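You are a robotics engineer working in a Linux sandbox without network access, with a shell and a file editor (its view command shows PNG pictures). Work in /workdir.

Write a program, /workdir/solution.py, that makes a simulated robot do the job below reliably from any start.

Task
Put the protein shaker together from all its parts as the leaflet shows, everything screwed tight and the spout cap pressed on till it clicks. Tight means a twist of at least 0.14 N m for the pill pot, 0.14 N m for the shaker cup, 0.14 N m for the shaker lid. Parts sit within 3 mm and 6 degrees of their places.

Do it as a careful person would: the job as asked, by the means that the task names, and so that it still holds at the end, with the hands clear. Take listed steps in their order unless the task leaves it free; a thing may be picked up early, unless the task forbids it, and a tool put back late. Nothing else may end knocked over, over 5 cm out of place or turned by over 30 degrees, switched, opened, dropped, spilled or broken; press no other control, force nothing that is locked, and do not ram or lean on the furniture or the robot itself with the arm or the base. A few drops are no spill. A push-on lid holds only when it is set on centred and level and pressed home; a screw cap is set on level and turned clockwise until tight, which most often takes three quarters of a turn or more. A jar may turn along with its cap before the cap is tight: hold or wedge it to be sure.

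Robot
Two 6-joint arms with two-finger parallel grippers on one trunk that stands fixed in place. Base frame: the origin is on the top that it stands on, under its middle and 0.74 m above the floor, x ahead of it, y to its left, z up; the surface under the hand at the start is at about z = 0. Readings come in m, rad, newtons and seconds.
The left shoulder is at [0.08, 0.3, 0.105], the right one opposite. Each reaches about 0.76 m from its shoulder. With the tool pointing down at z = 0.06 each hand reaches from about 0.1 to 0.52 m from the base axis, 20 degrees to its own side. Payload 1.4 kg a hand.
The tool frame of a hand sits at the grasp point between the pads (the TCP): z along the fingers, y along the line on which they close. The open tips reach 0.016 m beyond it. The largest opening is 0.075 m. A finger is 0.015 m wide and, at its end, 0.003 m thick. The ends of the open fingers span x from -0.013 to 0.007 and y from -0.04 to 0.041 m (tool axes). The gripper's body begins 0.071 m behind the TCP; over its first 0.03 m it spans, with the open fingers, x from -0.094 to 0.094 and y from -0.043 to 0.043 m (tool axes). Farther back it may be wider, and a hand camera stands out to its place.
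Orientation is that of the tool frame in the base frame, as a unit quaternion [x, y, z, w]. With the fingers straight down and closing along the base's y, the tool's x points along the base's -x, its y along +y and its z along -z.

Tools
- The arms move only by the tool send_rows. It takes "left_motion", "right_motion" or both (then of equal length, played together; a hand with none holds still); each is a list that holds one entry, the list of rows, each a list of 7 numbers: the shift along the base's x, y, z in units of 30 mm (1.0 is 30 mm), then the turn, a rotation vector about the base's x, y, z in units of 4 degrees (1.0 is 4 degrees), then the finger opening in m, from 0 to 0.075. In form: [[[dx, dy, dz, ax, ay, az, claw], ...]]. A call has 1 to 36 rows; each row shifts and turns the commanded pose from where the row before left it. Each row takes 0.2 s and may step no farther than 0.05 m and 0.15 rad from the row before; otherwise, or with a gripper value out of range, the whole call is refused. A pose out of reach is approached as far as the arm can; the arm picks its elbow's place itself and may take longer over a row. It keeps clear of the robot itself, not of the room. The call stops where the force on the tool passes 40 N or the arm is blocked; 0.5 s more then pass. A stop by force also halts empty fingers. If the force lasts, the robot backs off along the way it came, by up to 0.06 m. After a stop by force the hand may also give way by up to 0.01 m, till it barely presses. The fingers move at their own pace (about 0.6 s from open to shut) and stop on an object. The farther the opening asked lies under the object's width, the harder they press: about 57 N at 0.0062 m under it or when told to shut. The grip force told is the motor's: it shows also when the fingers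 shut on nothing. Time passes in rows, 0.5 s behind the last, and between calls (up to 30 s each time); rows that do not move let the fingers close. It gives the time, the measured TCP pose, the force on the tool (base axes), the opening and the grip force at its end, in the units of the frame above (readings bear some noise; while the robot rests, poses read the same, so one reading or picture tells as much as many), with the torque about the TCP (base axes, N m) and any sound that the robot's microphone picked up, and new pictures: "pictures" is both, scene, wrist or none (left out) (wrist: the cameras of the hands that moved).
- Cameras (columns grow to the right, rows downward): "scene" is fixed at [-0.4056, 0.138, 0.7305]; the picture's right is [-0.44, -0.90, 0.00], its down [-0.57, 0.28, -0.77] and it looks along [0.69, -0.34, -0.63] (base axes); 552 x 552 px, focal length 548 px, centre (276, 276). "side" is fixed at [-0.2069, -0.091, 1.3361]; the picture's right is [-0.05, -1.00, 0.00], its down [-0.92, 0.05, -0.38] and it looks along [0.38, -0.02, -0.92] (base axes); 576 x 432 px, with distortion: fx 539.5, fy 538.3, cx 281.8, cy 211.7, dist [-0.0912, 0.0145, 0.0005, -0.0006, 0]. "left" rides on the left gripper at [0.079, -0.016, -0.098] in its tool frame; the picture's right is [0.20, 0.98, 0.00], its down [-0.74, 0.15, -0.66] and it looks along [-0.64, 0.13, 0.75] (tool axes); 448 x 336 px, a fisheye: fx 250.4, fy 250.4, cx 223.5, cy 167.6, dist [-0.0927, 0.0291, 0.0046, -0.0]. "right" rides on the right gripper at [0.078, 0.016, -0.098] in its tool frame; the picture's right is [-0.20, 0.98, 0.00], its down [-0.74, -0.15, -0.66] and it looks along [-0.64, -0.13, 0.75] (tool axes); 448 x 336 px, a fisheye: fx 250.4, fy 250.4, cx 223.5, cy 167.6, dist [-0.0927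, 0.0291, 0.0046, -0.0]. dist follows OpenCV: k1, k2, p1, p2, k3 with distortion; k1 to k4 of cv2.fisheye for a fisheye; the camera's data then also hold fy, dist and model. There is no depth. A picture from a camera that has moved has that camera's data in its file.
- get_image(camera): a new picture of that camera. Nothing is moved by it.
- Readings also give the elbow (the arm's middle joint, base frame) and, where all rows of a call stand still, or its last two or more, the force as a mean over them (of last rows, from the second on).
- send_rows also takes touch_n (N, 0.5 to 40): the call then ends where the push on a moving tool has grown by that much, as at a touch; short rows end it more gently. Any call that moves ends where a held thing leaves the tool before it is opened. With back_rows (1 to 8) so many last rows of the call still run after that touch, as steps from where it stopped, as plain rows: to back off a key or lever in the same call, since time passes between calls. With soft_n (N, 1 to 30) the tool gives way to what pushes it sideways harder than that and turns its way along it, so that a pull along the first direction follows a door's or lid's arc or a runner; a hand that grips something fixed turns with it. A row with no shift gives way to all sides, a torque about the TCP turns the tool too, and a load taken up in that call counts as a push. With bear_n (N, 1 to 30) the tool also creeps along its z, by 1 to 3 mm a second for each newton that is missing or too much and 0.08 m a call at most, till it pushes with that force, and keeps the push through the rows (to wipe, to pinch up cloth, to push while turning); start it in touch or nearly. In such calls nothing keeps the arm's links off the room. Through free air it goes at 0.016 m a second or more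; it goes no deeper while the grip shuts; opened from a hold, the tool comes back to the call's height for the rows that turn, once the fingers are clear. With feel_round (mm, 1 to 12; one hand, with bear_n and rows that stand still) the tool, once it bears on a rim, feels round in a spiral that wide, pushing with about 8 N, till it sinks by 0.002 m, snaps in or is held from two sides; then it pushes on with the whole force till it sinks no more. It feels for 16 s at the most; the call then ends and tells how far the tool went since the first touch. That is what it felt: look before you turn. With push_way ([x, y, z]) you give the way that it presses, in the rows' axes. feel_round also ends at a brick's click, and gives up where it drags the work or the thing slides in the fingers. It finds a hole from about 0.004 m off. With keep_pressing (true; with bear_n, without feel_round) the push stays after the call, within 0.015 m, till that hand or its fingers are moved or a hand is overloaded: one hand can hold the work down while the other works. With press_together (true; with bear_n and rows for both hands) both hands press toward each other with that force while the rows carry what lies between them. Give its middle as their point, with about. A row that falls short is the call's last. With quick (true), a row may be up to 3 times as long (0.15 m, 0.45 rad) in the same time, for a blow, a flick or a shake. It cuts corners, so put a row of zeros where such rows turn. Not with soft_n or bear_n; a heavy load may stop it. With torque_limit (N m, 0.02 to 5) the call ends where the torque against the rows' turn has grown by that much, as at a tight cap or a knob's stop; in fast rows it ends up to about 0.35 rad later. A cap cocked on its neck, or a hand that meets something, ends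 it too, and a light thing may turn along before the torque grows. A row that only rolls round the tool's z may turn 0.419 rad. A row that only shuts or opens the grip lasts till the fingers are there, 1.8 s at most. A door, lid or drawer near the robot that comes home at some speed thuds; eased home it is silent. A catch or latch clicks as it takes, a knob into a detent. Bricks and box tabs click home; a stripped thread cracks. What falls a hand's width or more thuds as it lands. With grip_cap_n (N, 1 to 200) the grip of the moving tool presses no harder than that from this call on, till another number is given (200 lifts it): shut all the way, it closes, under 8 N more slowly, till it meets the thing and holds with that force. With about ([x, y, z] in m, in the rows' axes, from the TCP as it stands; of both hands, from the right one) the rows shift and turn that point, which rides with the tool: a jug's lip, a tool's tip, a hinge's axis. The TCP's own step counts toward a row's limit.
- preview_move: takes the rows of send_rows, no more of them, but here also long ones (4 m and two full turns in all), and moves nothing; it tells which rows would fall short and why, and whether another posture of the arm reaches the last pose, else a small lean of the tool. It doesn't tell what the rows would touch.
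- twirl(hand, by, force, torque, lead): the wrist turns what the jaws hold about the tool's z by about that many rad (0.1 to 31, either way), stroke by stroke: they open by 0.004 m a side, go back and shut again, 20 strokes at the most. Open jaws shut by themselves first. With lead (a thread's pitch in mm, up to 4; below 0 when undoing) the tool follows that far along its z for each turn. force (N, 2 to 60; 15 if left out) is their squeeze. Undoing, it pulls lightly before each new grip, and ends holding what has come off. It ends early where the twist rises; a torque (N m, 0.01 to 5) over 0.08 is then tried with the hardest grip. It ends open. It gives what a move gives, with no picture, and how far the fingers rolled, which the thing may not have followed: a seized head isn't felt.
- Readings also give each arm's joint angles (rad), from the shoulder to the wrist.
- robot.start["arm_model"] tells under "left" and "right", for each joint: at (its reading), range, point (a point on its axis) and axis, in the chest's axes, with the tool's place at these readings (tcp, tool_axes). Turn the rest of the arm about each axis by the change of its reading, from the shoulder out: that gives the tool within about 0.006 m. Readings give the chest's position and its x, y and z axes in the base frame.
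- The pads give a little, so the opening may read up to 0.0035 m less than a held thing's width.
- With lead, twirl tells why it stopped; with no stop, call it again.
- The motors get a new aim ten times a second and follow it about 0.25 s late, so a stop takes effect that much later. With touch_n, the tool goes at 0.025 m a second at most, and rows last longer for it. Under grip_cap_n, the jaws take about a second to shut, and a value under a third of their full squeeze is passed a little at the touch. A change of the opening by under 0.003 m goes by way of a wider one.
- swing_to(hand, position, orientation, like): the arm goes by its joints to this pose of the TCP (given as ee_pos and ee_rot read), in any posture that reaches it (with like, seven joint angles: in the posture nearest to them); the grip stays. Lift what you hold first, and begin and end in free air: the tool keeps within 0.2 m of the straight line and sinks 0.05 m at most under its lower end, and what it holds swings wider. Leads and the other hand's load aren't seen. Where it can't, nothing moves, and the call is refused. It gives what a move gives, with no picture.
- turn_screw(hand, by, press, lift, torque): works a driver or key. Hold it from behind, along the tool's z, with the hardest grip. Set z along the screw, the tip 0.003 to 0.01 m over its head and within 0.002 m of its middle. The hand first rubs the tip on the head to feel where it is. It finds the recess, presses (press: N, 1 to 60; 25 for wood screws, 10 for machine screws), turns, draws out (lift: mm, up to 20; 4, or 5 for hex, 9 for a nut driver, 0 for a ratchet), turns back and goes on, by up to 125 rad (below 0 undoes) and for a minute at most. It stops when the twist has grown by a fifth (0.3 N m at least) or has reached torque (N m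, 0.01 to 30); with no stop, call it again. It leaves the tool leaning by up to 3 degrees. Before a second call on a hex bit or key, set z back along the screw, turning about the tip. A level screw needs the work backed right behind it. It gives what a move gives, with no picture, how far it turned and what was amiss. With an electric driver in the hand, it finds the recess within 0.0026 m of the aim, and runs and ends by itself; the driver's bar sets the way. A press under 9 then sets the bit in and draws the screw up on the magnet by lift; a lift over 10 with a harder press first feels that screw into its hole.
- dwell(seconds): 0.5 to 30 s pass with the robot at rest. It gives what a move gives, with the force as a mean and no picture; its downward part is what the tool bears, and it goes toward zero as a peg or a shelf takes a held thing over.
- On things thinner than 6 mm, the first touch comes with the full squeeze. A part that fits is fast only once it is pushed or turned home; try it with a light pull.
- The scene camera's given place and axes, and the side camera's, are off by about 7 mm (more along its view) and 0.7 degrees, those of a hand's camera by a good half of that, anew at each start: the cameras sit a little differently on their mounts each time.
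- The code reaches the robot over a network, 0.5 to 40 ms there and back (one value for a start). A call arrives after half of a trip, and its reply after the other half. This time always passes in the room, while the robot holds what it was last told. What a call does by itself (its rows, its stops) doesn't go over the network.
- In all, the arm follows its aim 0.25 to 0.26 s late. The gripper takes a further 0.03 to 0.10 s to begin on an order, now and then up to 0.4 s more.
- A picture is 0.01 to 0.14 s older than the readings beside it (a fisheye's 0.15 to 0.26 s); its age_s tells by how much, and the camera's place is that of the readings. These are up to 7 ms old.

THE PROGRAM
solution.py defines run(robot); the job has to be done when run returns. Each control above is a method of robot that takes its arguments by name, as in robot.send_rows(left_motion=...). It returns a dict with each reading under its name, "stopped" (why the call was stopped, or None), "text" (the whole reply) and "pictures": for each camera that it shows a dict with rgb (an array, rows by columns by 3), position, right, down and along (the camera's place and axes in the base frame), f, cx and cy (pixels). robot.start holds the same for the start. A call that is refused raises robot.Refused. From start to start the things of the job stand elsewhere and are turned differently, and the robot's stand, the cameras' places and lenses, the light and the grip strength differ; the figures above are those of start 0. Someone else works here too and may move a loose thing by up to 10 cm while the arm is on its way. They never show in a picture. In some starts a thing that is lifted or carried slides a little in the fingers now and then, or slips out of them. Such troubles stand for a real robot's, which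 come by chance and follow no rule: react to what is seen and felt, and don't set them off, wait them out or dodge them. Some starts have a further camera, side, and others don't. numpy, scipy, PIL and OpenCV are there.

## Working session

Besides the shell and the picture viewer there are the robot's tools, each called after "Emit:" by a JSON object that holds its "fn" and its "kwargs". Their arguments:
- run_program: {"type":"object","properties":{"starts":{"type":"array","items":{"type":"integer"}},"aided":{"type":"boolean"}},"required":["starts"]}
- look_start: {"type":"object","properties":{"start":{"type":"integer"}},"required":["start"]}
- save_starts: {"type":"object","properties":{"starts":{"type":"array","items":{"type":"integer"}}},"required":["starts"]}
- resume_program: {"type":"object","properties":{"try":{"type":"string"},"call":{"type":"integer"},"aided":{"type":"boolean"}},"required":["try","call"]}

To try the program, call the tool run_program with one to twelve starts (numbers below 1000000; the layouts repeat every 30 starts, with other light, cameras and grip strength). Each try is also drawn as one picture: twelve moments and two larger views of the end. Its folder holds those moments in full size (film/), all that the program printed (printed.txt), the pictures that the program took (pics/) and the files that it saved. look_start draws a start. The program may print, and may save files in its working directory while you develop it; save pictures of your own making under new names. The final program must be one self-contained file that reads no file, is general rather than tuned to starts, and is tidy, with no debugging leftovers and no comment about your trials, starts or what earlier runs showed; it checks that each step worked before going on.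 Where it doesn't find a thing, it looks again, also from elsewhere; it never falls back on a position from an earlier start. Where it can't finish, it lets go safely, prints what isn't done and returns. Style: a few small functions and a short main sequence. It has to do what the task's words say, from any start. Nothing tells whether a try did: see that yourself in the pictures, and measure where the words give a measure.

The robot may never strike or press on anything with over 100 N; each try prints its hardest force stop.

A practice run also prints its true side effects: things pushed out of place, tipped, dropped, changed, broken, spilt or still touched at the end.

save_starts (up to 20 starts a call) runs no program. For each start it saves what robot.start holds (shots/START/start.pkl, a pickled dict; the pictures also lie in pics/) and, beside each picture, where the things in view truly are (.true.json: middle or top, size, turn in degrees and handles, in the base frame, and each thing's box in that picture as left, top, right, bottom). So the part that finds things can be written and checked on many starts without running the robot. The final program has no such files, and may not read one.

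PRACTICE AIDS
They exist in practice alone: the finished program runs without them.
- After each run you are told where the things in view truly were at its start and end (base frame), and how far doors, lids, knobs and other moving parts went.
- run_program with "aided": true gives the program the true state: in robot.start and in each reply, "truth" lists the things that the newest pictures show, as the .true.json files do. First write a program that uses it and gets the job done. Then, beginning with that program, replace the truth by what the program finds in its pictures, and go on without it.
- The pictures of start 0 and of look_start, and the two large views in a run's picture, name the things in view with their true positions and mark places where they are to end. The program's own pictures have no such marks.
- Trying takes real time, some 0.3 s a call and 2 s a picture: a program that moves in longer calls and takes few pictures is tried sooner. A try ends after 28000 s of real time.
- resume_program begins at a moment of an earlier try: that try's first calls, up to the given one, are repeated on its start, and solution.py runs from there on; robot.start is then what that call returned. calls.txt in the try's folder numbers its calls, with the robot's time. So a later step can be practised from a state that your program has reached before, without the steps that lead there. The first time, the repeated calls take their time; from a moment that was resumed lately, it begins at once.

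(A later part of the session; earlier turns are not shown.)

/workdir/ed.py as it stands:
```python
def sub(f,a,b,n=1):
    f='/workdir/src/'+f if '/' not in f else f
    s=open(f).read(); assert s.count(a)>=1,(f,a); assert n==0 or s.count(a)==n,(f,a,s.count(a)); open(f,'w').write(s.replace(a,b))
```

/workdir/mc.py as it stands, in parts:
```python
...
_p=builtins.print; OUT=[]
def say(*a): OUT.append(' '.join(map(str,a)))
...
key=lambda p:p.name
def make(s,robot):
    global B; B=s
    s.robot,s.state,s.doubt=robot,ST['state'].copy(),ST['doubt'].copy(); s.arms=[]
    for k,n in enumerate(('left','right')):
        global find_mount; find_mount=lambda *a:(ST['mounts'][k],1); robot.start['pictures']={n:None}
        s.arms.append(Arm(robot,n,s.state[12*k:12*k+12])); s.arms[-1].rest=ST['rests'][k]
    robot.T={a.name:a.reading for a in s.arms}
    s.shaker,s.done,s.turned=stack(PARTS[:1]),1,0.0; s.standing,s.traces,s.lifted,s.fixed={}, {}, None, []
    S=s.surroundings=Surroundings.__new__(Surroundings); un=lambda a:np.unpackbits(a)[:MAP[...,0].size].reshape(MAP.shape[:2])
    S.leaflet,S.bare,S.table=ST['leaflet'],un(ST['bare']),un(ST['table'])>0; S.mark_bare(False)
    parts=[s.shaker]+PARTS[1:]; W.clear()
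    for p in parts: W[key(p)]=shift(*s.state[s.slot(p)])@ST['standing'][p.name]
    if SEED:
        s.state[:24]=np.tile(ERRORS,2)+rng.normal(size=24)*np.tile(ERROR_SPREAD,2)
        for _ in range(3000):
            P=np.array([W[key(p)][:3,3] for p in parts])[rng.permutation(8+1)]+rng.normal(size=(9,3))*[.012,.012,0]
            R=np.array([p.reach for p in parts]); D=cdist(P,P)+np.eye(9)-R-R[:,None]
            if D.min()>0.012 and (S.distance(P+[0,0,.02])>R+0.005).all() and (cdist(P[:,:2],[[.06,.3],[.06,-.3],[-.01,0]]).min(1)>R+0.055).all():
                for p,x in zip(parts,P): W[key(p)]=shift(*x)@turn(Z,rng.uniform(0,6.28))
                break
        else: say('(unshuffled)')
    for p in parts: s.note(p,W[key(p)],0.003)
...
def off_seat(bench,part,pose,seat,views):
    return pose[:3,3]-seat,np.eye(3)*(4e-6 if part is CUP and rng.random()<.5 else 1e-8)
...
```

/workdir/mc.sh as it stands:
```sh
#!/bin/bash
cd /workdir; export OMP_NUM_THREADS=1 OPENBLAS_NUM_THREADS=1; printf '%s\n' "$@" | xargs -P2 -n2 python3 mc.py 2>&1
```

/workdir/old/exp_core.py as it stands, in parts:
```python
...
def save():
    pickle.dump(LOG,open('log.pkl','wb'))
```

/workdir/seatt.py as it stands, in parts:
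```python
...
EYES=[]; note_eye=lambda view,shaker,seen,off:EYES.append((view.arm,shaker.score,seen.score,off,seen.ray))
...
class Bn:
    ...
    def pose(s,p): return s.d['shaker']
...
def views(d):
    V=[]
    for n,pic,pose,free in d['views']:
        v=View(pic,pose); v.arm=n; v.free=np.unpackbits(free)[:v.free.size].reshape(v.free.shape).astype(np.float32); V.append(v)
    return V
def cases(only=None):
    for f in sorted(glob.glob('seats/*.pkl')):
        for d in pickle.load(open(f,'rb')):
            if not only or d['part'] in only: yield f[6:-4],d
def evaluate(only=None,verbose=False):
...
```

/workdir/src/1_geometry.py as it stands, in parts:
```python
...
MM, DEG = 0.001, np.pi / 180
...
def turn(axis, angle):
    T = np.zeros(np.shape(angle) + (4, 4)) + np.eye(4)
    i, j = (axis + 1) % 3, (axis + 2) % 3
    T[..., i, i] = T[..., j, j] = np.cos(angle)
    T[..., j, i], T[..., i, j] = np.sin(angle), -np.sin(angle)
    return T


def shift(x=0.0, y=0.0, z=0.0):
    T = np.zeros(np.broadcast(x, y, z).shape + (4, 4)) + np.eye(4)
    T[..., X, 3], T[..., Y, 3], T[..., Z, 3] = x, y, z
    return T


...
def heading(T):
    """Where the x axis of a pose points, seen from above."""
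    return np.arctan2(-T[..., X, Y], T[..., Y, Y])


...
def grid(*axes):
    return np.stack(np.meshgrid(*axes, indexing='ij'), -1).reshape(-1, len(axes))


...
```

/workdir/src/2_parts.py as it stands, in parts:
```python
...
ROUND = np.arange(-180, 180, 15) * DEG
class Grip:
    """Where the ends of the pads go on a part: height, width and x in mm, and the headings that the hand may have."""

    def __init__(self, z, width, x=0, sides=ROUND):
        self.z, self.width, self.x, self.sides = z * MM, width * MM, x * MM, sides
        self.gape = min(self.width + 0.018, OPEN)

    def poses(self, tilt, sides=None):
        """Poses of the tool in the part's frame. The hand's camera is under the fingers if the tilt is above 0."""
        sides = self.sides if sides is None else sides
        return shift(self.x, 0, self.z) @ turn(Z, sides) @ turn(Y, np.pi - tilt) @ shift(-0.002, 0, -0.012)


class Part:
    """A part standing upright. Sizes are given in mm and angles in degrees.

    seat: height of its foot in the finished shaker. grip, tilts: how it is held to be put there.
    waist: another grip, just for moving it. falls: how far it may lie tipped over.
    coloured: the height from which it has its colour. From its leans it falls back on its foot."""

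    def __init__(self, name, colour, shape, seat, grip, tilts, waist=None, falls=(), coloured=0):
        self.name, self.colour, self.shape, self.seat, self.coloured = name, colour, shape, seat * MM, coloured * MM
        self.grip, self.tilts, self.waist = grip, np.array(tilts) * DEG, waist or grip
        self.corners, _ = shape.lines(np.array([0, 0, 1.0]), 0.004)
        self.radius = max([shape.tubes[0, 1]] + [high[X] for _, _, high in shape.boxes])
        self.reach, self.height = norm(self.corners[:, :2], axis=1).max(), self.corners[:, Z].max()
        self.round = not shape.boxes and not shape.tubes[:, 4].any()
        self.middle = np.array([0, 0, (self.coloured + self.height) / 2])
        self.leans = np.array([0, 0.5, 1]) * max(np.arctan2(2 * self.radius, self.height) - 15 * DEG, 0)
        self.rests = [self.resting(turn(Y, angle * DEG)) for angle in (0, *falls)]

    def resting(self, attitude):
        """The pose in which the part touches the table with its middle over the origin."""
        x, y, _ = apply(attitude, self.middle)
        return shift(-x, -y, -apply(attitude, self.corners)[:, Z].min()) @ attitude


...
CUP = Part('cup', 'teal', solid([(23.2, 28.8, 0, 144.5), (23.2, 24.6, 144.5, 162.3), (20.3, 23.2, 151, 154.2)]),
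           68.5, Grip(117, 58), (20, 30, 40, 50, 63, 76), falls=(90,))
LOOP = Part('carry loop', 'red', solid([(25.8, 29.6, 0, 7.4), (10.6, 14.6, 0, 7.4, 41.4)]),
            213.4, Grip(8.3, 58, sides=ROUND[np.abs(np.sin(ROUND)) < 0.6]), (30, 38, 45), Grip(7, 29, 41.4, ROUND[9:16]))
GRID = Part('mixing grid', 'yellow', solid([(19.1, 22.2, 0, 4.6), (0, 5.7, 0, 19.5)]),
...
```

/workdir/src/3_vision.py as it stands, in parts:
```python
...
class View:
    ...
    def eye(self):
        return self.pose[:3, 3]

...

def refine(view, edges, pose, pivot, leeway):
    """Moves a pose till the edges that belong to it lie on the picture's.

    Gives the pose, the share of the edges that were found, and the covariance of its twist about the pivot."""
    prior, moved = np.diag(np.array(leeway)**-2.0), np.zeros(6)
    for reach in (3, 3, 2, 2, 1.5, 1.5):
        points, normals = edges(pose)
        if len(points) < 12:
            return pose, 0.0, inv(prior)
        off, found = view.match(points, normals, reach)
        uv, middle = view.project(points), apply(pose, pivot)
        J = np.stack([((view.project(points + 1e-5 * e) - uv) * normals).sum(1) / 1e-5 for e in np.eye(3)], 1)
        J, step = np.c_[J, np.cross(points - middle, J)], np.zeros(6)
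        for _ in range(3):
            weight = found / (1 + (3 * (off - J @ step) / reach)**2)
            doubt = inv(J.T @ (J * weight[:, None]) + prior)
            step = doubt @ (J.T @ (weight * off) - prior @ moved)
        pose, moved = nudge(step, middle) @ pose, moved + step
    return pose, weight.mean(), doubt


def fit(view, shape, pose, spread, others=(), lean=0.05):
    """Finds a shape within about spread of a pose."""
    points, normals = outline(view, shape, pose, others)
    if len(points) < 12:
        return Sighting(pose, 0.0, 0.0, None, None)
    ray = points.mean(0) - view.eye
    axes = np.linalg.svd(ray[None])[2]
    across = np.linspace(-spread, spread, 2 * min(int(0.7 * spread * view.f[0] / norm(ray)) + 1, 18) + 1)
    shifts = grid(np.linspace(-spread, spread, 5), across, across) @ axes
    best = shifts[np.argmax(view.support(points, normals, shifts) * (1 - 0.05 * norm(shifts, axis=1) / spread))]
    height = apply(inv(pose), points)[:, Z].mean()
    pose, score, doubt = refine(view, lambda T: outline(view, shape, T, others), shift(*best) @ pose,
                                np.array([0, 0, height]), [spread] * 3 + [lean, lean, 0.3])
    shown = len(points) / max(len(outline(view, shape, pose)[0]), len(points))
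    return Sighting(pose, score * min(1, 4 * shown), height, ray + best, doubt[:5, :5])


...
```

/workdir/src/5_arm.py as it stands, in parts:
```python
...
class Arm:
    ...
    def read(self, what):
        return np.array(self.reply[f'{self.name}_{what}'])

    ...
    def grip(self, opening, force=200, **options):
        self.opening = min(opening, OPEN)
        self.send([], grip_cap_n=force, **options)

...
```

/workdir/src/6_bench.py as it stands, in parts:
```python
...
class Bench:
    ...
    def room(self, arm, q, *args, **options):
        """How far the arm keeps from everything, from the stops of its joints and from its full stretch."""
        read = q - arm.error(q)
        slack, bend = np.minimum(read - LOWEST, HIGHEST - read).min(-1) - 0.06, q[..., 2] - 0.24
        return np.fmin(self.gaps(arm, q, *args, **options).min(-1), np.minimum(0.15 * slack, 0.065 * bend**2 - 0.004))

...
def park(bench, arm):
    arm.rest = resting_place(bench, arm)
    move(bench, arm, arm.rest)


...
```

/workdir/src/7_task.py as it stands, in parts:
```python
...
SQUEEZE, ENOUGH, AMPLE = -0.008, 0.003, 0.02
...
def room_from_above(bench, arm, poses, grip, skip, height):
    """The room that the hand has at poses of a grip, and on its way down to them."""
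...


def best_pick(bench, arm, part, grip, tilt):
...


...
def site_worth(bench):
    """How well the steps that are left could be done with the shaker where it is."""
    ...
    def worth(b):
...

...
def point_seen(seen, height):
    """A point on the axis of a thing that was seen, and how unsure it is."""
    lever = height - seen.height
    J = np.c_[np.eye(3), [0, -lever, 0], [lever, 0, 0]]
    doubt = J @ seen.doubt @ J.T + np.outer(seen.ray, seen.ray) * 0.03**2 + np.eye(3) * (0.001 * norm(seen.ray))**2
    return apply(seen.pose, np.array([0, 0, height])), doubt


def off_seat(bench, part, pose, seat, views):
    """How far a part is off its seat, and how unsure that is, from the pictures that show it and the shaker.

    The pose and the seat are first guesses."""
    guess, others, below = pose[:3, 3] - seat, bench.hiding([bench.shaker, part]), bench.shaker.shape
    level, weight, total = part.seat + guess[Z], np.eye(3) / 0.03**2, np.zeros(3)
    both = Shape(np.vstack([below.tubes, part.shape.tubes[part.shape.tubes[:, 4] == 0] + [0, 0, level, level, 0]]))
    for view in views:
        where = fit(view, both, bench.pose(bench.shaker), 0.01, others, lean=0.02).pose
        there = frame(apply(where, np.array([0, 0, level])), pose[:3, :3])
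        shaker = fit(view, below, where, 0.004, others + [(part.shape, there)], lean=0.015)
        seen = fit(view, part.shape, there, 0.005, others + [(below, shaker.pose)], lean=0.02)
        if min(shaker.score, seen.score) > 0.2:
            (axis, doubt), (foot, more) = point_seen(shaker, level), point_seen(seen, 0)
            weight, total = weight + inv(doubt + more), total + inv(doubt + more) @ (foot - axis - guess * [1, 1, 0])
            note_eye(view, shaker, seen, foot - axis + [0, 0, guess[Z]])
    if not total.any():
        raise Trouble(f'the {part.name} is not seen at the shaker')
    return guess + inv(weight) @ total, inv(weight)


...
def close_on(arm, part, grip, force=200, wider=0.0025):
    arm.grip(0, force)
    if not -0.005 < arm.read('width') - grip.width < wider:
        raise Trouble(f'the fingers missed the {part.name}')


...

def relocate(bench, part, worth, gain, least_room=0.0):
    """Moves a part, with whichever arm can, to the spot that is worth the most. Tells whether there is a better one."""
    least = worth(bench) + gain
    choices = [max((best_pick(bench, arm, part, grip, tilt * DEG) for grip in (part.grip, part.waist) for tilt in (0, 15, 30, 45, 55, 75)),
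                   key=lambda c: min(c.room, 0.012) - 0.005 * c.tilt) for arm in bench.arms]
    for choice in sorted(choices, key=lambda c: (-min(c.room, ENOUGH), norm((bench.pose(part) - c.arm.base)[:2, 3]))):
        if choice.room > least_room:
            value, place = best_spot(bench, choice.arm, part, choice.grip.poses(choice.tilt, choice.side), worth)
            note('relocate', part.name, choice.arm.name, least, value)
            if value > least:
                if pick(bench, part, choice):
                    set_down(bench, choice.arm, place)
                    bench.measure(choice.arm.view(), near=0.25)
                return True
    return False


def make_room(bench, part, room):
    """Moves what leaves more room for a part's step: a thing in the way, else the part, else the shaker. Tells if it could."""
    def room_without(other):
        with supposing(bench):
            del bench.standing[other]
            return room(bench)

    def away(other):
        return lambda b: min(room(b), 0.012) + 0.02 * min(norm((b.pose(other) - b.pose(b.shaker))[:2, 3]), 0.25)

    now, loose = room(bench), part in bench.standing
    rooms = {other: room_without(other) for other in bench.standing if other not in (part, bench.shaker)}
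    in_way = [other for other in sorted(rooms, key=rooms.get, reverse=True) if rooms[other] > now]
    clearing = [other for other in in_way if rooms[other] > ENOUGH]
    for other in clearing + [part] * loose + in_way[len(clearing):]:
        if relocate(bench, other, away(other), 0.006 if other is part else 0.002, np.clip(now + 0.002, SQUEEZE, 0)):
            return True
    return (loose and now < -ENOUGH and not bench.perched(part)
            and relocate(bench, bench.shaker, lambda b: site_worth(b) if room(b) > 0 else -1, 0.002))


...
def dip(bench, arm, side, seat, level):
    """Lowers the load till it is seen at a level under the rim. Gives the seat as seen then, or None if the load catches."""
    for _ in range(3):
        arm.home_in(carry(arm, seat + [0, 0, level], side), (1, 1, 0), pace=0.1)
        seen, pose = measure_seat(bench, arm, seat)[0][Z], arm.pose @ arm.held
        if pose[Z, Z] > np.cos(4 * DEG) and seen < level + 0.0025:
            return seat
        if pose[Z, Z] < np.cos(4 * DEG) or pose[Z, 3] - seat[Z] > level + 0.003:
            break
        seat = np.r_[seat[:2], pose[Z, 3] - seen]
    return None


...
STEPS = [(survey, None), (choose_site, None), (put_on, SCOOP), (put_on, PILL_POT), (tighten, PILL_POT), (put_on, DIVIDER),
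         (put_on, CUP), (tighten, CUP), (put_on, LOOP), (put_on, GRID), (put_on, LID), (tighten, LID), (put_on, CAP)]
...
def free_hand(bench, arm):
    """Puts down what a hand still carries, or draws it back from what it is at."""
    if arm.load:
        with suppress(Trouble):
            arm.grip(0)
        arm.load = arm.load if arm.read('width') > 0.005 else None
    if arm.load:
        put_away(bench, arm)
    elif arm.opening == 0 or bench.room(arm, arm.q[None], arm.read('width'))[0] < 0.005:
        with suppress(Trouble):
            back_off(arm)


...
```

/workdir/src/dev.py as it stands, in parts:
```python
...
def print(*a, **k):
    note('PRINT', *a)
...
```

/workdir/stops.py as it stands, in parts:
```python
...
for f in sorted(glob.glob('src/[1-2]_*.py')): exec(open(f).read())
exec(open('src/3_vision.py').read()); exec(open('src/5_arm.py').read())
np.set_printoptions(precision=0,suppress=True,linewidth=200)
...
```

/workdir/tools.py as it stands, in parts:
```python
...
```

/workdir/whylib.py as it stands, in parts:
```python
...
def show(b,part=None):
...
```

```bash
cd /workdir && python3 - <<'EOF'
from ed import sub
sub('3_vision.py',"def refine(view, edges, pose, pivot, leeway):","def refine(view, edges, pose, pivot, leeway, firm=np.zeros(3)):")
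sub('3_vision.py',"""    prior, moved = np.diag(np.array(leeway)**-2.0), np.zeros(6)
""","""    prior, moved = np.diag(np.array(leeway)**-2.0) + np.pad(np.outer(firm, firm), (0, 3)) / 0.0002**2, np.zeros(6)
""")
sub('3_vision.py',"def fit(view, shape, pose, spread, others=(), lean=0.05):","def fit(view, shape, pose, spread, others=(), lean=0.05, firm=False):")
sub('3_vision.py',"grid(np.linspace(-spread, spread, 5), across, across)","grid([0] if firm else np.linspace(-spread, spread, 5), across, across)")
sub('3_vision.py',"[spread] * 3 + [lean, lean, 0.3])","[spread] * 3 + [lean, lean, 0.3], firm * axes[0])")
sub('7_task.py',"others + [(below, shaker.pose)], lean=0.02)","others + [(below, shaker.pose)], lean=0.02, firm=FIRM(part))")
sub('7_task.py',"others + [(part.shape, there)], lean=0.015)","others + [(part.shape, there)], lean=0.015, firm=FIRM2(part))")
EOF
./build.sh src/dev.py; cat > t.py <<'EOF'
__name__='x'; exec(open('seatt.py').read())
for a,b in ((0,0),(1,0),(1,1)):
    FIRM=lambda p:bool(a); FIRM2=lambda p:bool(b); print(a,b); evaluate(None if a else ['cup','divider'])
EOF
OMP_NUM_THREADS=1 python3 t.py; V=1 ./mc.sh 22:0 | tail
```

```text
0 0
divider      n 45 eyes 1.96 xy rms 1.01 90% 1.3 max 3.7 | z med -0.6 sd 1.39 max 3.7 [('036_start15', 290), ('036_start13', 372)]
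cup          n 41 eyes 1.00 xy rms 1.42 90% 2.2 max 4.2 | z med -0.5 sd 0.78 max 2.4 [('037_start22', 425), ('037_start22', 368)]
1 0
scoop        n 39 eyes 1.97 xy rms 0.98 90% 1.5 max 1.9 | z med 1.9 sd 0.64 max 2.2 [('036_start13', 123), ('036_start13', 153)]
pill pot     n 38 eyes 2.00 xy rms 1.00 90% 1.5 max 2.1 | z med 0.6 sd 1.09 max 3.7 [('036_start13', 184), ('037_start23', 221)]
divider      n 45 eyes 1.98 xy rms 1.01 90% 1.5 max 3.5 | z med -0.6 sd 1.50 max 3.9 [('036_start15', 290), ('036_start13', 372)]
cup          n 41 eyes 1.00 xy rms 1.18 90% 1.9 max 3.4 | z med -0.4 sd 0.81 max 3.7 [('037_start22', 425), ('036_start13', 415)]
carry loop   n 30 eyes 2.00 xy rms 1.09 90% 1.7 max 2.1 | z med -0.3 sd 0.53 max 1.3 [('036_start7', 549), ('036_start11', 582)]
mixing grid  n 28 eyes 1.79 xy rms 1.04 90% 1.2 max 3.6 | z med 0.0 sd 0.64 max 2.6 [('036_start11', 661), ('036_start15', 546)]
lid          n 24 eyes 2.00 xy rms 1.05 90% 1.5 max 2.1 | z med 0.2 sd 0.45 max 1.6 [('036_start13', 689), ('036_start6', 618)]
spout cap    n 24 eyes 1.96 xy rms 0.90 90% 1.3 max 1.9 | z med -0.5 sd 0.36 max 0.7 [('036_start11', 816), ('036_start6', 736)]
1 1
scoop        n 47 eyes 1.98 xy rms 1.05 90% 1.5 max 2.5 | z med 1.7 sd 0.63 max 2.1 [('036_start13', 123), ('036_start13', 153)]
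pill pot     n 46 eyes 2.00 xy rms 0.93 90% 1.4 max 2.1 | z med 0.6 sd 1.06 max 4.0 [('037_start23', 221), ('036_start13', 184)]
divider      n 53 eyes 1.98 xy rms 1.00 90% 1.4 max 3.5 | z med -0.5 sd 1.50 max 3.9 [('036_start15', 290), ('036_start13', 372)]
cup          n 55 eyes 1.00 xy rms 1.13 90% 1.7 max 3.5 | z med -0.4 sd 0.83 max 3.6 [('037_start22', 425), ('036_start13', 415)]
carry loop   n 34 eyes 2.00 xy rms 1.19 90% 1.8 max 2.4 | z med -0.3 sd 0.57 max 1.4 [('037_start25', 476), ('036_start7', 549)]
mixing grid  n 32 eyes 1.78 xy rms 1.04 90% 1.2 max 3.6 | z med -0.0 sd 0.63 max 2.6 [('036_start11', 661), ('036_start15', 546)]
lid          n 29 eyes 2.00 xy rms 0.98 90% 1.4 max 2.1 | z med 0.2 sd 0.48 max 1.7 [('036_start13', 689), ('036_start6', 618)]
spout cap    n 29 eyes 1.93 xy rms 0.82 90% 1.3 max 1.9 | z med -0.4 sd 0.40 max 0.9 [('036_start11', 816), ('036_start6', 736)]
22:0 FAIL picks 0 room 1000 cpu 0 ! CRASH ~~~~~~~~~~~~^^^^^^^^^^^^^^^^^^^^^^^^^^^^^^^^^^^^^^^^^^^^^^^^^^^^^^^^^^^^^^^^
  File "solution.py", line 1893, in <lambda>
    return lambda **kw: s.keep(name, kw, getattr(s.robot, name)(**kw))
                                         ~~~~~~~~~~~~~~~~~~~~~~^^^^^^
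  File "/workdir/mc.py", line 18, in send_rows
    T=s.T[h]; T=frame(T[:3,3]+np.array(row[:3])*.03,Rotation.from_rotvec(np.radians(4)*np.array(row[3:6])).as_matrix()@T[:3,:3])
      ^^^
AttributeError: 'Fake' object has no attribute 'T'
```

```bash
cd /workdir && sed -i 's/robot.T={a.name/robot.robot.T={a.name/' mc.py && cat > t.py <<'EOF'
__name__='x'; exec(open('seatt.py').read())
out={}
for a in (0,1):
    FIRM=FIRM2=lambda p:bool(a)
    for run,d in cases(['cup']):
        if not d['held']: continue
        EYES.clear(); off,doubt=off_seat(Bn(d),CUP,d['pose'],d['seat'],views(d)); r=EYES[0][4]; n=np.r_[-r[1],r[0],0]/norm(r[:2])
        t=d['truth']['shaker cup']
        out.setdefault(run,{}).setdefault(d['k'],[]).append(round((off-d['true'])@n*1e3,1).item())
for r,v in out.items(): print(r,*v.values())
EOF
OMP_NUM_THREADS=1 python3 t.py; V=1 ./mc.sh 22:0 | tail
```

```text
036_start11 [0.2, 0.2] [-0.3, -0.4] [-1.2, -1.2] [-0.6, -0.6] [-1.2, -1.2]
036_start13 [-1.6, -1.5] [-0.1, -0.4] [-2.3, -2.4] [-0.7, -0.9]
036_start14 [0.7, -0.2] [-0.9, -0.8] [-1.2, -0.9] [0.2, 0.3]
036_start15 [-1.4, -1.4] [-0.3, -0.3] [-0.1, -0.1] [-0.3, -0.4] [0.3, 0.4]
036_start6 [2.0, 2.0] [-0.8, -1.4] [-0.6, -0.4] [1.1, 0.4] [0.9, 1.1] [0.0, -0.1]
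036_start7 [-2.0, -1.6] [-0.2, -0.4] [-0.7, -0.8] [-0.7, -0.7] [-0.7, -0.8]
037_start18 [-1.5, -1.2] [2.7, 1.5] [-1.4, -1.2] [-1.0, -1.0] [0.3, 0.4] [1.2, 1.4] [-0.5, -0.2] [0.6, 1.0] [-0.6, 0.0] [-0.9, -0.7]
037_start22 [3.5, 2.0] [-0.6, -0.7] [-0.6, -0.6] [2.1, 1.7] [0.2, 0.2] [2.4, 1.5] [1.9, 2.0] [4.2, 3.5] [1.9, 0.6] [-1.1, -1.1] [-1.4, -1.4] [0.3, 0.1]
037_start25 [0.0, 0.2] [0.6, 0.6] [-0.3, -0.3] [0.2, 0.1]
22:0 ok picks 11 room 6 cpu 38 shake r0 24; TO [ 330. -140.]; scoop r0 26; TO [155.  70.]; scoop r8 19; divid r0 40; TO [120.  35.]; pill  r0 6; <r 6 t70 s80>; divid r0 20; cup r30 11; <r 11 t60 s100>; carry r30 20; mixin r45 19; lid r34 16; <r 16 t60 s90>; spout r34 20; ! The shaker is put together.
```

```bash
cd /workdir && python3 - <<'EOF'
from ed import sub
sub('7_task.py',"firm=FIRM(part))","firm=part is CUP)")
sub('7_task.py',"firm=FIRM2(part))","firm=part is CUP)")
sub('7_task.py',"np.eye(3) * (0.001 * norm(seen.ray))**2","np.eye(3) * (0.002 * norm(seen.ray))**2")
sub('3_vision.py','''    """Finds a shape within about spread of a pose."""''','''    """Finds a shape within about spread of a pose; with firm, at that pose's distance from the camera."""''')
sub('3_vision.py','''    """Moves a pose till the edges that belong to it lie on the picture's.''','''    """Moves a pose, but not along the direction firm, till the edges that belong to it lie on the picture's.''')
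EOF
./build.sh src/dev.py; while pgrep -f dump.py >/dev/null; do sleep 5; done; ls states; ./mc.sh 16:0 18:0 19:0 23:0 27:0 25:0 5:0 10:0
```

```text
030_start1.pkl
030_start2.pkl
030_start8.pkl
036_start10.pkl
036_start11.pkl
036_start13.pkl
036_start14.pkl
036_start15.pkl
036_start5.pkl
036_start6.pkl
036_start7.pkl
037_start16.pkl
037_start18.pkl
037_start19.pkl
037_start22.pkl
037_start23.pkl
037_start25.pkl
037_start27.pkl
19:0 ok picks 11 room 8 cpu 33 
16:0 FAIL picks 1 room 41 cpu 51 !there is no room to work on the scoop.; ROUTE left 0.012 False ends [ 15.1 -85.5] [ 1 25] none; ROUTE left 0.004 False ends [ 15.1 -85.5] [ 1 25] none; !there is no room to work on the scoop.; !there is no room to work on the scoop.; !there is no room to work on the scoop.; !there is no room to work on the scoop.; ROUTE left 0.012 False ends [ 15.1 -88.9] [ 1 34] none; ROUTE left 0.004 False ends [ 15.1 -88.9] [ 1 34] none; !there is no room to work on the scoop.; ! Not done: put on the scoop, put on the pill pot, tighten the pill po
23:0 ok picks 9 room 11 cpu 38 
27:0 ok picks 10 room 8 cpu 34 
18:0 FAIL picks 5 room 14 cpu 70 !there is no room to work on the carry loop.; !there is no room to work on the carry loop.; !there is no room to work on the carry loop.; !there is no room to work on the carry loop.; !there is no room to work on the carry loop.; !there is no room to work on the carry loop.; ! Not done: put on the carry loop, put on the mixing grid, put on the 
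25:0 ok picks 10 room 0 cpu 39 
5:0 ok picks 9 room 12 cpu 33 
10:0 ok picks 9 room 6 cpu 27 
```

```bash
cd /workdir && cat > dbg2.py <<'EOF'
if os.environ.get('WHY'):
    exec(open('whylib.py').read())
    _wr=with_room
    def with_room(b,part,planner,enough):
        st=dict(b.standing)
        try: return _wr(b,part,planner,enough)
        except Trouble:
            global print; print=builtins.print; b.note(part,W[key(part)],0.003); show(b,part); raise RuntimeError('stop')
    _n=note
    def note(*a): say(*a) if a[0]=='relocate' else _n(*a)
EOF
(V=1 WHY=1 python3 mc.py 16:0 | cut -c1-600; cp v/b.png v/a.png; V=1 WHY=1 python3 mc.py 18:0 | cut -c1-600) | grep -v '^ \|^Runt\|^$'; python3 -c "
from PIL import Image; import numpy as np
Image.fromarray(np.hstack([np.array(Image.open(f'v/{k}.png'))[:,100:650] for k in 'ab'])).save('v/a.png')"
```

```text
{'shaker': array([560., 111.]), 'pill pot': array([385.,  48.]), 'divider': array([200.,  33.]), 'cup': array([489.,   9.]), 'carry loop': array([340., -97.]), 'mixing grid': array([107.,  74.]), 'lid': array([ 458., -168.]), 'spout cap': array([358., 124.]), 'scoop': array([ 154., -142.])}
left 0 seat -1.000 pick -1.000 unreachable
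left -12 seat -0.016 pick -0.000 ball 1 at [ 95.4 241.9 173.6] r42 gap 28 surr 28 slack 0.01
left 8 seat -1.000 pick -1.000 unreachable
right 0 seat -1.000 pick 0.023 ball 22 at [  66.8 -202.   170. ] r18 gap 23 surr 140 slack 0.50
right -12 seat -1.000 pick 0.021 ball 22 at [  87.  -181.7  186.3] r18 gap 45 surr 167 slack 0.37
right 8 seat -1.000 pick 0.007 ball 22 at [  54.8 -213.9  156. ] r18 gap 7 surr 121 slack 0.58
16:0 FAIL picks 1 room 41 cpu 5 relocate scoop right -0.989 -0.011777561771827032; scoop r0 41; TO [ 155. -140.]; relocate scoop right -0.005777561771827032 -0.011777561771827032; relocate scoop left -0.005777561771827032 -0.011777561771827032; ! CRASH lution.py", line 1921, in carry_out
{'mixing grid': array([454., -85.]), 'lid': array([ 375., -272.]), 'spout cap': array([256., -28.]), 'shaker': array([224.,  37.]), 'carry loop': array([ 156., -294.])}
left 30 seat 0.014 pick -1.000 unreachable
left 38 seat 0.042 pick -0.042 ball 32 at [ 113.1 -318.7   99.4] r13 gap -42 surr 66 slack 0.65
left 45 seat 0.067 pick -0.039 ball 33 at [ 101.9 -282.6  115.8] r9 gap -39 surr 82 slack 0.58
right 30 seat 0.016 pick -0.050 ball 18 at [ 109.  -315.1   94.1] r14 gap -44 surr 59 slack 0.17
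right 38 seat 0.051 pick -1.000 ball 18 at [ 103.2 -325.    87.5] r14 gap -41 surr 49 slack 0.13
right 45 seat 0.077 pick -1.000 unreachable
18:0 FAIL picks 5 room 14 cpu 46 relocate shaker right 0.314695144027506 0.32490718521834366; shake r0 41; TO [225.  35.]; relocate shaker left 0.33927924448350544 0.32490718521834366; relocate shaker right 0.33927924448350544 0.32490718521834366; scoop r8 19; pill  l0 14; <l 14 t70 s40>; divid l15 19; cup r30 15; <l 15 t60 s60>; relocate shaker left -0.998 -1; relocate shaker right -0.998 -1; ! CRASH lution.py", line 1921, in carry_out
```

View /workdir/v/a.png

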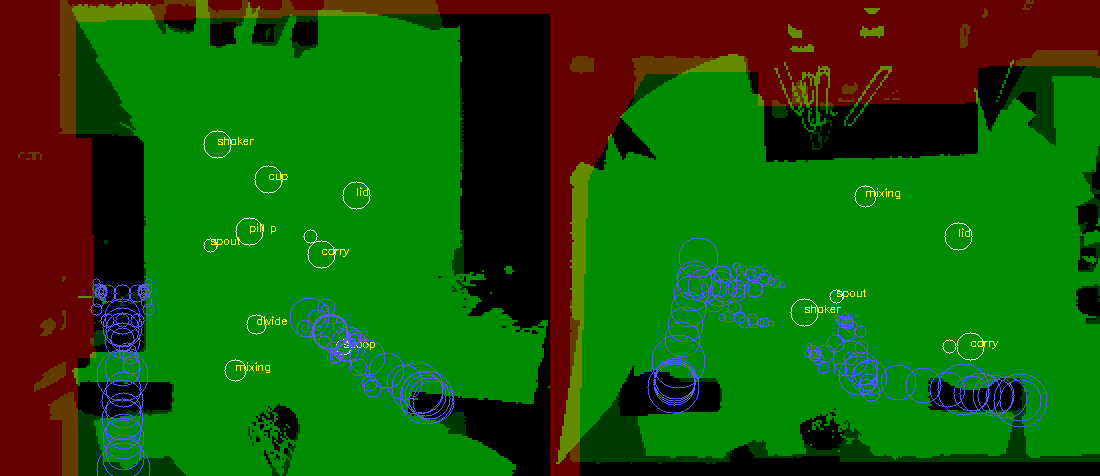

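```bash
cd /workdir && cat > dbg2.py <<'EOF'
exec(open('whylib.py').read())
def survey(b,_):
    for a in b.arms: park(b,a)
    p=LOOP; _p(b.pose(p)[:3,3]*1e3,heading(b.pose(p))/DEG)
    for nm,x,y,w in (('main',0,0,58),('small',41.4,0,29),('wall+',0,27.7,4),('wall-',0,-27.7,4),('swall+',41.4,12.6,4),('swall-',41.4,-12.6,4)):
        g=Grip(5,w,x)
        for arm in b.arms:
            best=[]
            for tilt in (-45,-30,-15,0,15,30,45,60):
                P=b.pose(p)@shift(g.x,0,g.z)@turn(Z,ROUND)@shift(0,y*MM)@turn(Y,np.pi-tilt*DEG)@shift(-0.002,0,-0.012)
                r=room_from_above(b,arm,P,g,[p],0.045); k=r.argmax(); best.append(f'{tilt}:{max(r[k]*1e3,-99):.0f}@{ROUND[k]/DEG:.0f}')
            _p(nm,arm.name,*best)
    raise SystemExit
STEPS[0]=(survey,None)
EOF
python3 mc.py 18:0
```

```text
[ 155.8 -294.4    0. ] 89.76429215047962
main left -45:-68@-45 -30:-99@-180 -15:-99@-180 0:-99@-180 15:-99@-180 30:-99@-180 45:-40@150 60:-25@135
main right -45:-68@-90 -30:2@-105 -15:-8@-120 0:-14@-120 15:-31@-120 30:-45@-135 45:-99@-180 60:-99@-180
small left -45:-68@-45 -30:-9@-45 -15:-99@-180 0:-99@-180 15:-99@-180 30:-20@-135 45:-4@150 60:-25@135
small right -45:-68@-120 -30:16@-105 -15:8@-105 0:-6@-105 15:-22@-165 30:-23@-150 45:-43@-105 60:-99@-180
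wall+ left -45:-99@-180 -30:-15@-45 -15:-99@-180 0:-99@-180 15:-99@-180 30:-99@-180 45:-9@165 60:-25@150
wall+ right -45:-68@-60 -30:16@-120 -15:16@-135 0:2@-120 15:-2@-180 30:-2@-165 45:-24@-135 60:-99@-180
wall- left -45:-81@75 -30:-99@-180 -15:-99@-180 0:-99@-180 15:-99@-180 30:-99@-180 45:-26@135 60:-25@150
wall- right -45:-68@60 -30:12@0 -15:11@-15 0:-1@-30 15:1@15 30:-0@0 45:-31@-45 60:-99@-180
swall+ left -45:-68@-45 -30:-7@-45 -15:-30@-45 0:-99@-180 15:-99@-180 30:-9@-150 45:-1@150 60:-25@-165
swall+ right -45:-68@-15 -30:16@-135 -15:19@-105 0:4@-105 15:-2@-165 30:0@-150 45:-34@-105 60:-99@-180
swall- left -45:-68@-45 -30:-5@-45 -15:-99@-180 0:-99@-180 15:-99@-180 30:-31@-150 45:-4@150 60:-25@-180
swall- right -45:-68@90 -30:13@-105 -15:6@15 0:-2@0 15:-5@30 30:-8@15 45:-31@-15 60:-99@-180
```

```bash
cd /workdir && cat > dbg2.py <<'EOF'
exec(open('whylib.py').read())
def survey(b,_):
    for a in b.arms: park(b,a)
    p=LOOP; arm=b.arms[1]; _p(' '*10,*[f'{a/DEG:4.0f}' for a in ROUND])
    for nm,x,y,w in (('main',0,0,58),('small',41.4,0,29),('wall+',0,27.7,4),('wall-',0,-27.7,4)):
        g=Grip(7,w,x)
        for tilt in (-40,-30,-20,-10):
                P=b.pose(p)@shift(g.x,0,g.z)@turn(Z,ROUND)@shift(0,y*MM)@turn(Y,np.pi-tilt*DEG)@shift(-0.002,0,-0.012)
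                r=room_from_above(b,arm,P,g,[p],0.045); _p(f'{nm:6}{tilt:4}',*[f'{x*1e3:4.0f}' if x>-0.02 else '   .' for x in r])
    raise SystemExit
STEPS[0]=(survey,None)
EOF
python3 mc.py 18:0; echo > dbg2.py
```

```text
           -180 -165 -150 -135 -120 -105  -90  -75  -60  -45  -30  -15    0   15   30   45   60   75   90  105  120  135  150  165
main   -40    .    .    .    .    .    .    .    .    .    .    .    .    .    .    .    .    .    .    .    .    .    .    .    .
main   -30    .    .  -14  -19    2    3   -5  -12  -15  -12   -9    .    .    .    .    .    .    .    .    .    .    .    .    .
main   -20    .    .    .   -8   -3  -13    .    .    .    .  -15    .    .    .    .    .    .    .    .    .    .    .    .    .
main   -10    .    .    .  -15  -10    .    .    .    .    .    .    .    .    .    .    .    .    .    .    .    .    .    .    .
small  -40    .    .    .    .    .    .    .    .    .    .    .    .    .    .    .    .    .    .    .    .    .    .    .    .
small  -30    .    .  -14   -3    7   17   16    7  -12   -9  -13   -2    1   -6  -18    .    .    .    .    .    .    .    .    .
small  -20    .    .  -19   -9    1   11    1   -9  -17    .  -20  -13   -4  -12    .    .    .    .    .    .    .    .    .    .
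small  -10    .    .    .  -16   -6    4  -11    .    .    .    .    .   -9  -18    .    .    .    .    .    .    .    .    .    .
wall+  -40    .    .    .    .    .    .    .    .    .    .    .    .    .    .    .    .    .    .    .    .    .    .    .    .
wall+  -30    9    1    .   -7   24   19    8   -5  -16    .    .    .    .    .    .    .    .    .    .    .    .    .  -13   -2
wall+  -20    3    9    1   16   20    6   -8    .    .    .    .    .    .    .    .    .    .    .    .    .    .    .  -14   -6
wall+  -10   -2    3    8   12   13   -4    .    .    .    .    .    .    .    .    .    .    .    .    .    .    .    .  -11   -7
wall-  -40    .    .    .    .    .    .    .    .    .    .    .    .    .    .    .    .    .    .    .    .    .    .    .    .
wall-  -30    .    .  -15  -10  -20  -10  -11   -9   -2    6   12   12   12    4   -7  -17    .    .    .    .    .    .    .    .
wall-  -20    .    .    .  -13    .    .    .    .  -15   -4    6   14    7   -2  -10  -17    .    .    .    .    .    .    .    .
wall-  -10    .    .    .  -18    .    .    .    .    .  -10    5    6    0   -5   -9  -19    .    .    .    .    .    .    .    .
```

```bash
cd /workdir && python3 - <<'EOF'
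from ed import sub
sub('2_parts.py','''    """Where the ends of the pads go on a part: height, width and x in mm, and the headings that the hand may have."""

    def __init__(self, z, width, x=0, sides=ROUND):
        self.z, self.width, self.x, self.sides = z * MM, width * MM, x * MM, sides
''','''    """Where the ends of the pads go on a part, in mm (aside is to the hand's left), and the headings that the hand may have."""

    def __init__(self, z, width, x=0, sides=ROUND, aside=0):
        self.z, self.width, self.x, self.sides, self.aside = z * MM, width * MM, x * MM, sides, aside * MM
''')
sub('2_parts.py',"shift(-0.002, 0, -0.012)","shift(-0.002, self.aside, -0.012)")
sub('2_parts.py',"""    waist: another grip, just for moving it. falls: how far it may lie tipped over.""","""    waist, spares: other grips, just for moving it. falls: how far it may lie tipped over.""")
sub('2_parts.py',"waist=None, falls=(), coloured=0):","waist=None, falls=(), coloured=0, spares=()):")
sub('2_parts.py',"""self.grip, self.tilts, self.waist = grip, np.array(tilts) * DEG, waist or grip""","""self.grip, self.tilts, self.waist, self.spares = grip, np.array(tilts) * DEG, waist or grip, spares""")
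sub('2_parts.py',"""Grip(7, 29, 41.4, ROUND[9:16]))""","""Grip(7, 29, 41.4, ROUND[9:16]),
            spares=[Grip(7, 5.5, 0, ROUND[side * np.sin(ROUND) > -0.6], side * 27.7) for side in (-1, 1)])""")
sub('7_task.py',"""    if not -0.005 < arm.read('width') - grip.width < wider:""","""    if not max(grip.width - 0.005, 0.0015) < arm.read('width') < grip.width + wider:""")
sub('7_task.py',"arm.load if arm.read('width') > 0.005 else None","arm.load if arm.read('width') > 0.0015 else None")
sub('7_task.py','''def relocate(bench, part, worth, gain, least_room=0.0):
    """Moves a part, with whichever arm can, to the spot that is worth the most. Tells whether there is a better one."""
    least = worth(bench) + gain
    choices = [max((best_pick(bench, arm, part, grip, tilt * DEG) for grip in (part.grip, part.waist) for tilt in (0, 15, 30, 45, 55, 75)),
                   key=lambda c: min(c.room, 0.012) - 0.005 * c.tilt) for arm in bench.arms]
    for choice in sorted(choices, key=lambda c: (-min(c.room, ENOUGH), norm((bench.pose(part) - c.arm.base)[:2, 3]))):
''','''def any_picks(bench, part):
    """Each arm's handiest pick of a part that is just to be moved, the better one first."""
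    def merit(choice):
        return min(choice.room, 0.012) - 0.005 * abs(choice.tilt) - 0.004 * (choice.tilt < 0) - 0.004 * (choice.grip in part.spares)

    grips, tilts = dict.fromkeys([part.grip, part.waist, *part.spares]), np.array([0, 15, 30, 45, 55, 75, -15, -30]) * DEG
    choices = [max((best_pick(bench, arm, part, grip, tilt) for grip in grips for tilt in tilts), key=merit) for arm in bench.arms]
    return sorted(choices, key=lambda c: (-min(c.room, ENOUGH), norm((bench.pose(part) - c.arm.base)[:2, 3])))


def relocate(bench, part, worth, gain, least_room=0.0):
    """Moves a part, with whichever arm can, to the spot that is worth the most. Tells whether there is a better one."""
    least = worth(bench) + gain
    for choice in any_picks(bench, part):
''')
sub('7_task.py',"""    clearing = [other for other in in_way if rooms[other] > ENOUGH]
""","""    clearing, least_room = [other for other in in_way if rooms[other] > ENOUGH], np.clip(now + 0.002, SQUEEZE, 0)
""")
sub('7_task.py',"0.006 if other is part else 0.002, np.clip(now + 0.002, SQUEEZE, 0)):","0.006 if other is part else 0.002, least_room):")
sub('7_task.py',"site_worth(b) if room(b) > 0 else -1, 0.002))","site_worth(b) if room(b) > 0 else -1, 0.002, least_room))")
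sub('7_task.py',"""    for _ in range(3):
        if not relocate(bench, bench.shaker, site_worth, 0.015):
            return
""","""    for _ in range(3):
        needed = site_worth(bench) < 0
        if needed:
            with_room(bench, bench.shaker, lambda b: any_picks(b, b.shaker)[0], -ENOUGH)
        if not relocate(bench, bench.shaker, site_worth, 0.015, SQUEEZE * needed):
            return
""")
EOF
./build.sh src/dev.py; python3 -c "
exec(''.join(open(f'src/{f}').read() for f in ('1_geometry.py','2_parts.py')))
for g in LOOP.spares: print(g.aside,[round(float(np.degrees(np.arctan2(*(T@[0.002,0,0.012,1])[[1,0]])))) for T in g.poses(0)])"
V=1 ./mc.sh 16:0 18:0 | cut -c1-500;  OMP_NUM_THREADS=1 python3 -m cProfile -s cumtime mc.py 19:1 | head -45 | cut -c1-150
```

```text
-0.0277 [90, 105, 120, 135, 150, 165, -180, -165, -150, -135, -120, -105, -90, -75, -60, 60, 75]
0.0277 [-90, -75, -60, 60, 75, 90, 105, 120, 135, 150, 165, 180, -165, -150, -135, -120, -105]
16:0 ok picks 9 room -0 cpu 42 shake l30 -0; TO [ 260. -175.]; scoop r0 20; pill  r15 5; <r 5 t62 s40>; divid r0 20; cup r40 13; <r 13 t45 s60>; carry l45 9; mixin r38 19; lid r40 9; <r 9 t47 s40>; spout r40 20; ! The shaker is put together.
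18:0 ok picks 10 room 12 cpu 47 shake r0 41; TO [225.  35.]; scoop r8 19; pill  l0 14; <l 14 t70 s40>; divid l15 19; cup r30 15; <l 15 t60 s60>; carry r-15 12; ROUTE right 0.012 False ends [17.5 -8.1] [12 31] 37; TO [ 190. -420.]; carry r38 19; mixin l38 19; lid r40 18; <l 18 t60 s60>; spout r47 18; ! The shaker is put together.
19:1 ok picks 10 room 3 cpu 29 
         25758103 function calls (25739345 primitive calls) in 29.357 seconds

   Ordered by: cumulative time

   ncalls  tottime  percall  cumtime  percall filename:lineno(function)
    424/1    0.003    0.000   29.363   29.363 {built-in method builtins.exec}
        1    0.000    0.000   29.363   29.363 mc.py:1(<module>)
        1    0.000    0.000   28.951   28.951 solution.py:1869(run)
       13    0.000    0.000   28.772    2.213 solution.py:1931(carry_out)
       13    0.000    0.000   28.772    2.213 solution.py:1854(carry_out)
    12170    3.473    0.000   21.415    0.002 solution.py:892(gaps)
        3    0.000    0.000   19.986    6.662 solution.py:1530(relocate)
        1    0.000    0.000   17.736   17.736 solution.py:1801(choose_site)
      566    0.022    0.000   14.480    0.026 solution.py:1243(plan)
        4    0.004    0.001   14.344    3.586 solution.py:1290(best_spot)
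       98    0.004    0.000   12.722    0.130 solution.py:1269(site_worth)
     7441    0.114    0.000   12.539    0.002 solution.py:886(room)
       61    0.001    0.000   12.285    0.201 solution.py:1036(move)
       55    0.003    0.000   11.444    0.208 solution.py:1020(route)
     6039    0.035    0.000   10.997    0.002 solution.py:1189(room_from_above)
        8    0.000    0.000    9.501    1.188 solution.py:1735(put_on)
        8    0.001    0.000    9.486    1.186 solution.py:1713(bring)
     4729    0.013    0.000    9.266    0.002 solution.py:958(gaps)
       34    0.000    0.000    8.908    0.262 solution.py:1054(travel)
       57    0.126    0.002    8.842    0.155 solution.py:984(cheapest)
     4619    0.064    0.000    8.625    0.002 solution.py:974(check)
     3938    0.013    0.000    7.940    0.002 solution.py:980(toll)
    65765    0.359    0.000    7.890    0.000 solution.py:920(posts)
     3656    0.024    0.000    6.514    0.002 solution.py:1211(seat_rooms)
        8    0.000    0.000    5.835    0.729 solution.py:1578(fetch)
     2379    0.029    0.000    4.684    0.002 solution.py:1195(best_pick)
       10    0.000    0.000    4.063    0.406 mc.py:88(pick)
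       10    0.001    0.000    4.063    0.406 solution.py:1480(pick)
        2    0.000    0.000    3.983    1.992 mc.py:90(set_down)
        2    0.000    0.000    3.982    1.991 solution.py:1508(set_down)
    24350    0.491    0.000    3.668    0.000 solution.py:658(balls)
    65765    0.380    0.000    3.597    0.000 _arraysetops_impl.py:145(unique)
      197    0.102    0.001    3.409    0.017 solution.py:1221(best_twist)
       12    0.000    0.000    3.101    0.258 solution.py:1566(with_room)
     1363    0.006    0.000    2.892    0.002 solution.py:1223(rooms_at)
        1    0.000    0.000    2.727    2.727 solution.py:1545(make_room)
   385887    2.714    0.000    2.714    0.000 {method 'reduce' of 'numpy.ufunc' objects}
      127    0.000    0.000    2.324    0.018 solution.py:1581(<lambda>)
    12175    0.572    0.000    2.158    0.000 solution.py:592(distance)
```

```bash
cd /workdir && timeout 575 ./mc.sh $(for s in 1 2 5 6 7 8 10 11 13 14 15 16 18 19 22 23 25 27; do echo $s:1; done; for s in 1 2 5 6 7 8 10 11 13 14; do echo $s:2; done) | cut -c1-330
```

```text
1:1 ok picks 8 room 10 cpu 20 
5:1 ok picks 11 room 6 cpu 43 ROUTE right 0.012 False ends [ 50.2 -11.9] [ 5 22] 32
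2:1 ok picks 11 room 4 cpu 30 
6:1 ok picks 9 room 7 cpu 19 
7:1 ok picks 11 room 9 cpu 22 
10:1 ok picks 9 room 8 cpu 18 
8:1 ok picks 9 room 6 cpu 17 
13:1 ok picks 9 room 10 cpu 31 
11:1 ok picks 9 room 11 cpu 40 
15:1 ok picks 8 room 12 cpu 26 
14:1 ok picks 11 room 4 cpu 28 
16:1 ok picks 11 room 11 cpu 38 
18:1 ok picks 10 room 3 cpu 46 
22:1 ok picks 10 room 8 cpu 27 
19:1 ok picks 10 room 3 cpu 21 
23:1 ok picks 9 room 12 cpu 33 
25:1 ok picks 10 room -1 cpu 31 
1:2 ok picks 9 room 11 cpu 27 
27:1 ok picks 10 room 7 cpu 29 
2:2 ok picks 9 room 14 cpu 31 
5:2 ok picks 10 room 4 cpu 35 
7:2 ok picks 9 room 3 cpu 25 
6:2 ok picks 10 room 7 cpu 21 
8:2 ok picks 10 room 7 cpu 15 
10:2 ok picks 9 room 5 cpu 43 ROUTE left 0.012 False ends [24.3  9.4] [ 5 16] none
13:2 ok picks 9 room 12 cpu 36 
14:2 ok picks 11 room 10 cpu 31 
11:2 ok picks 10 room 10 cpu 43 
```

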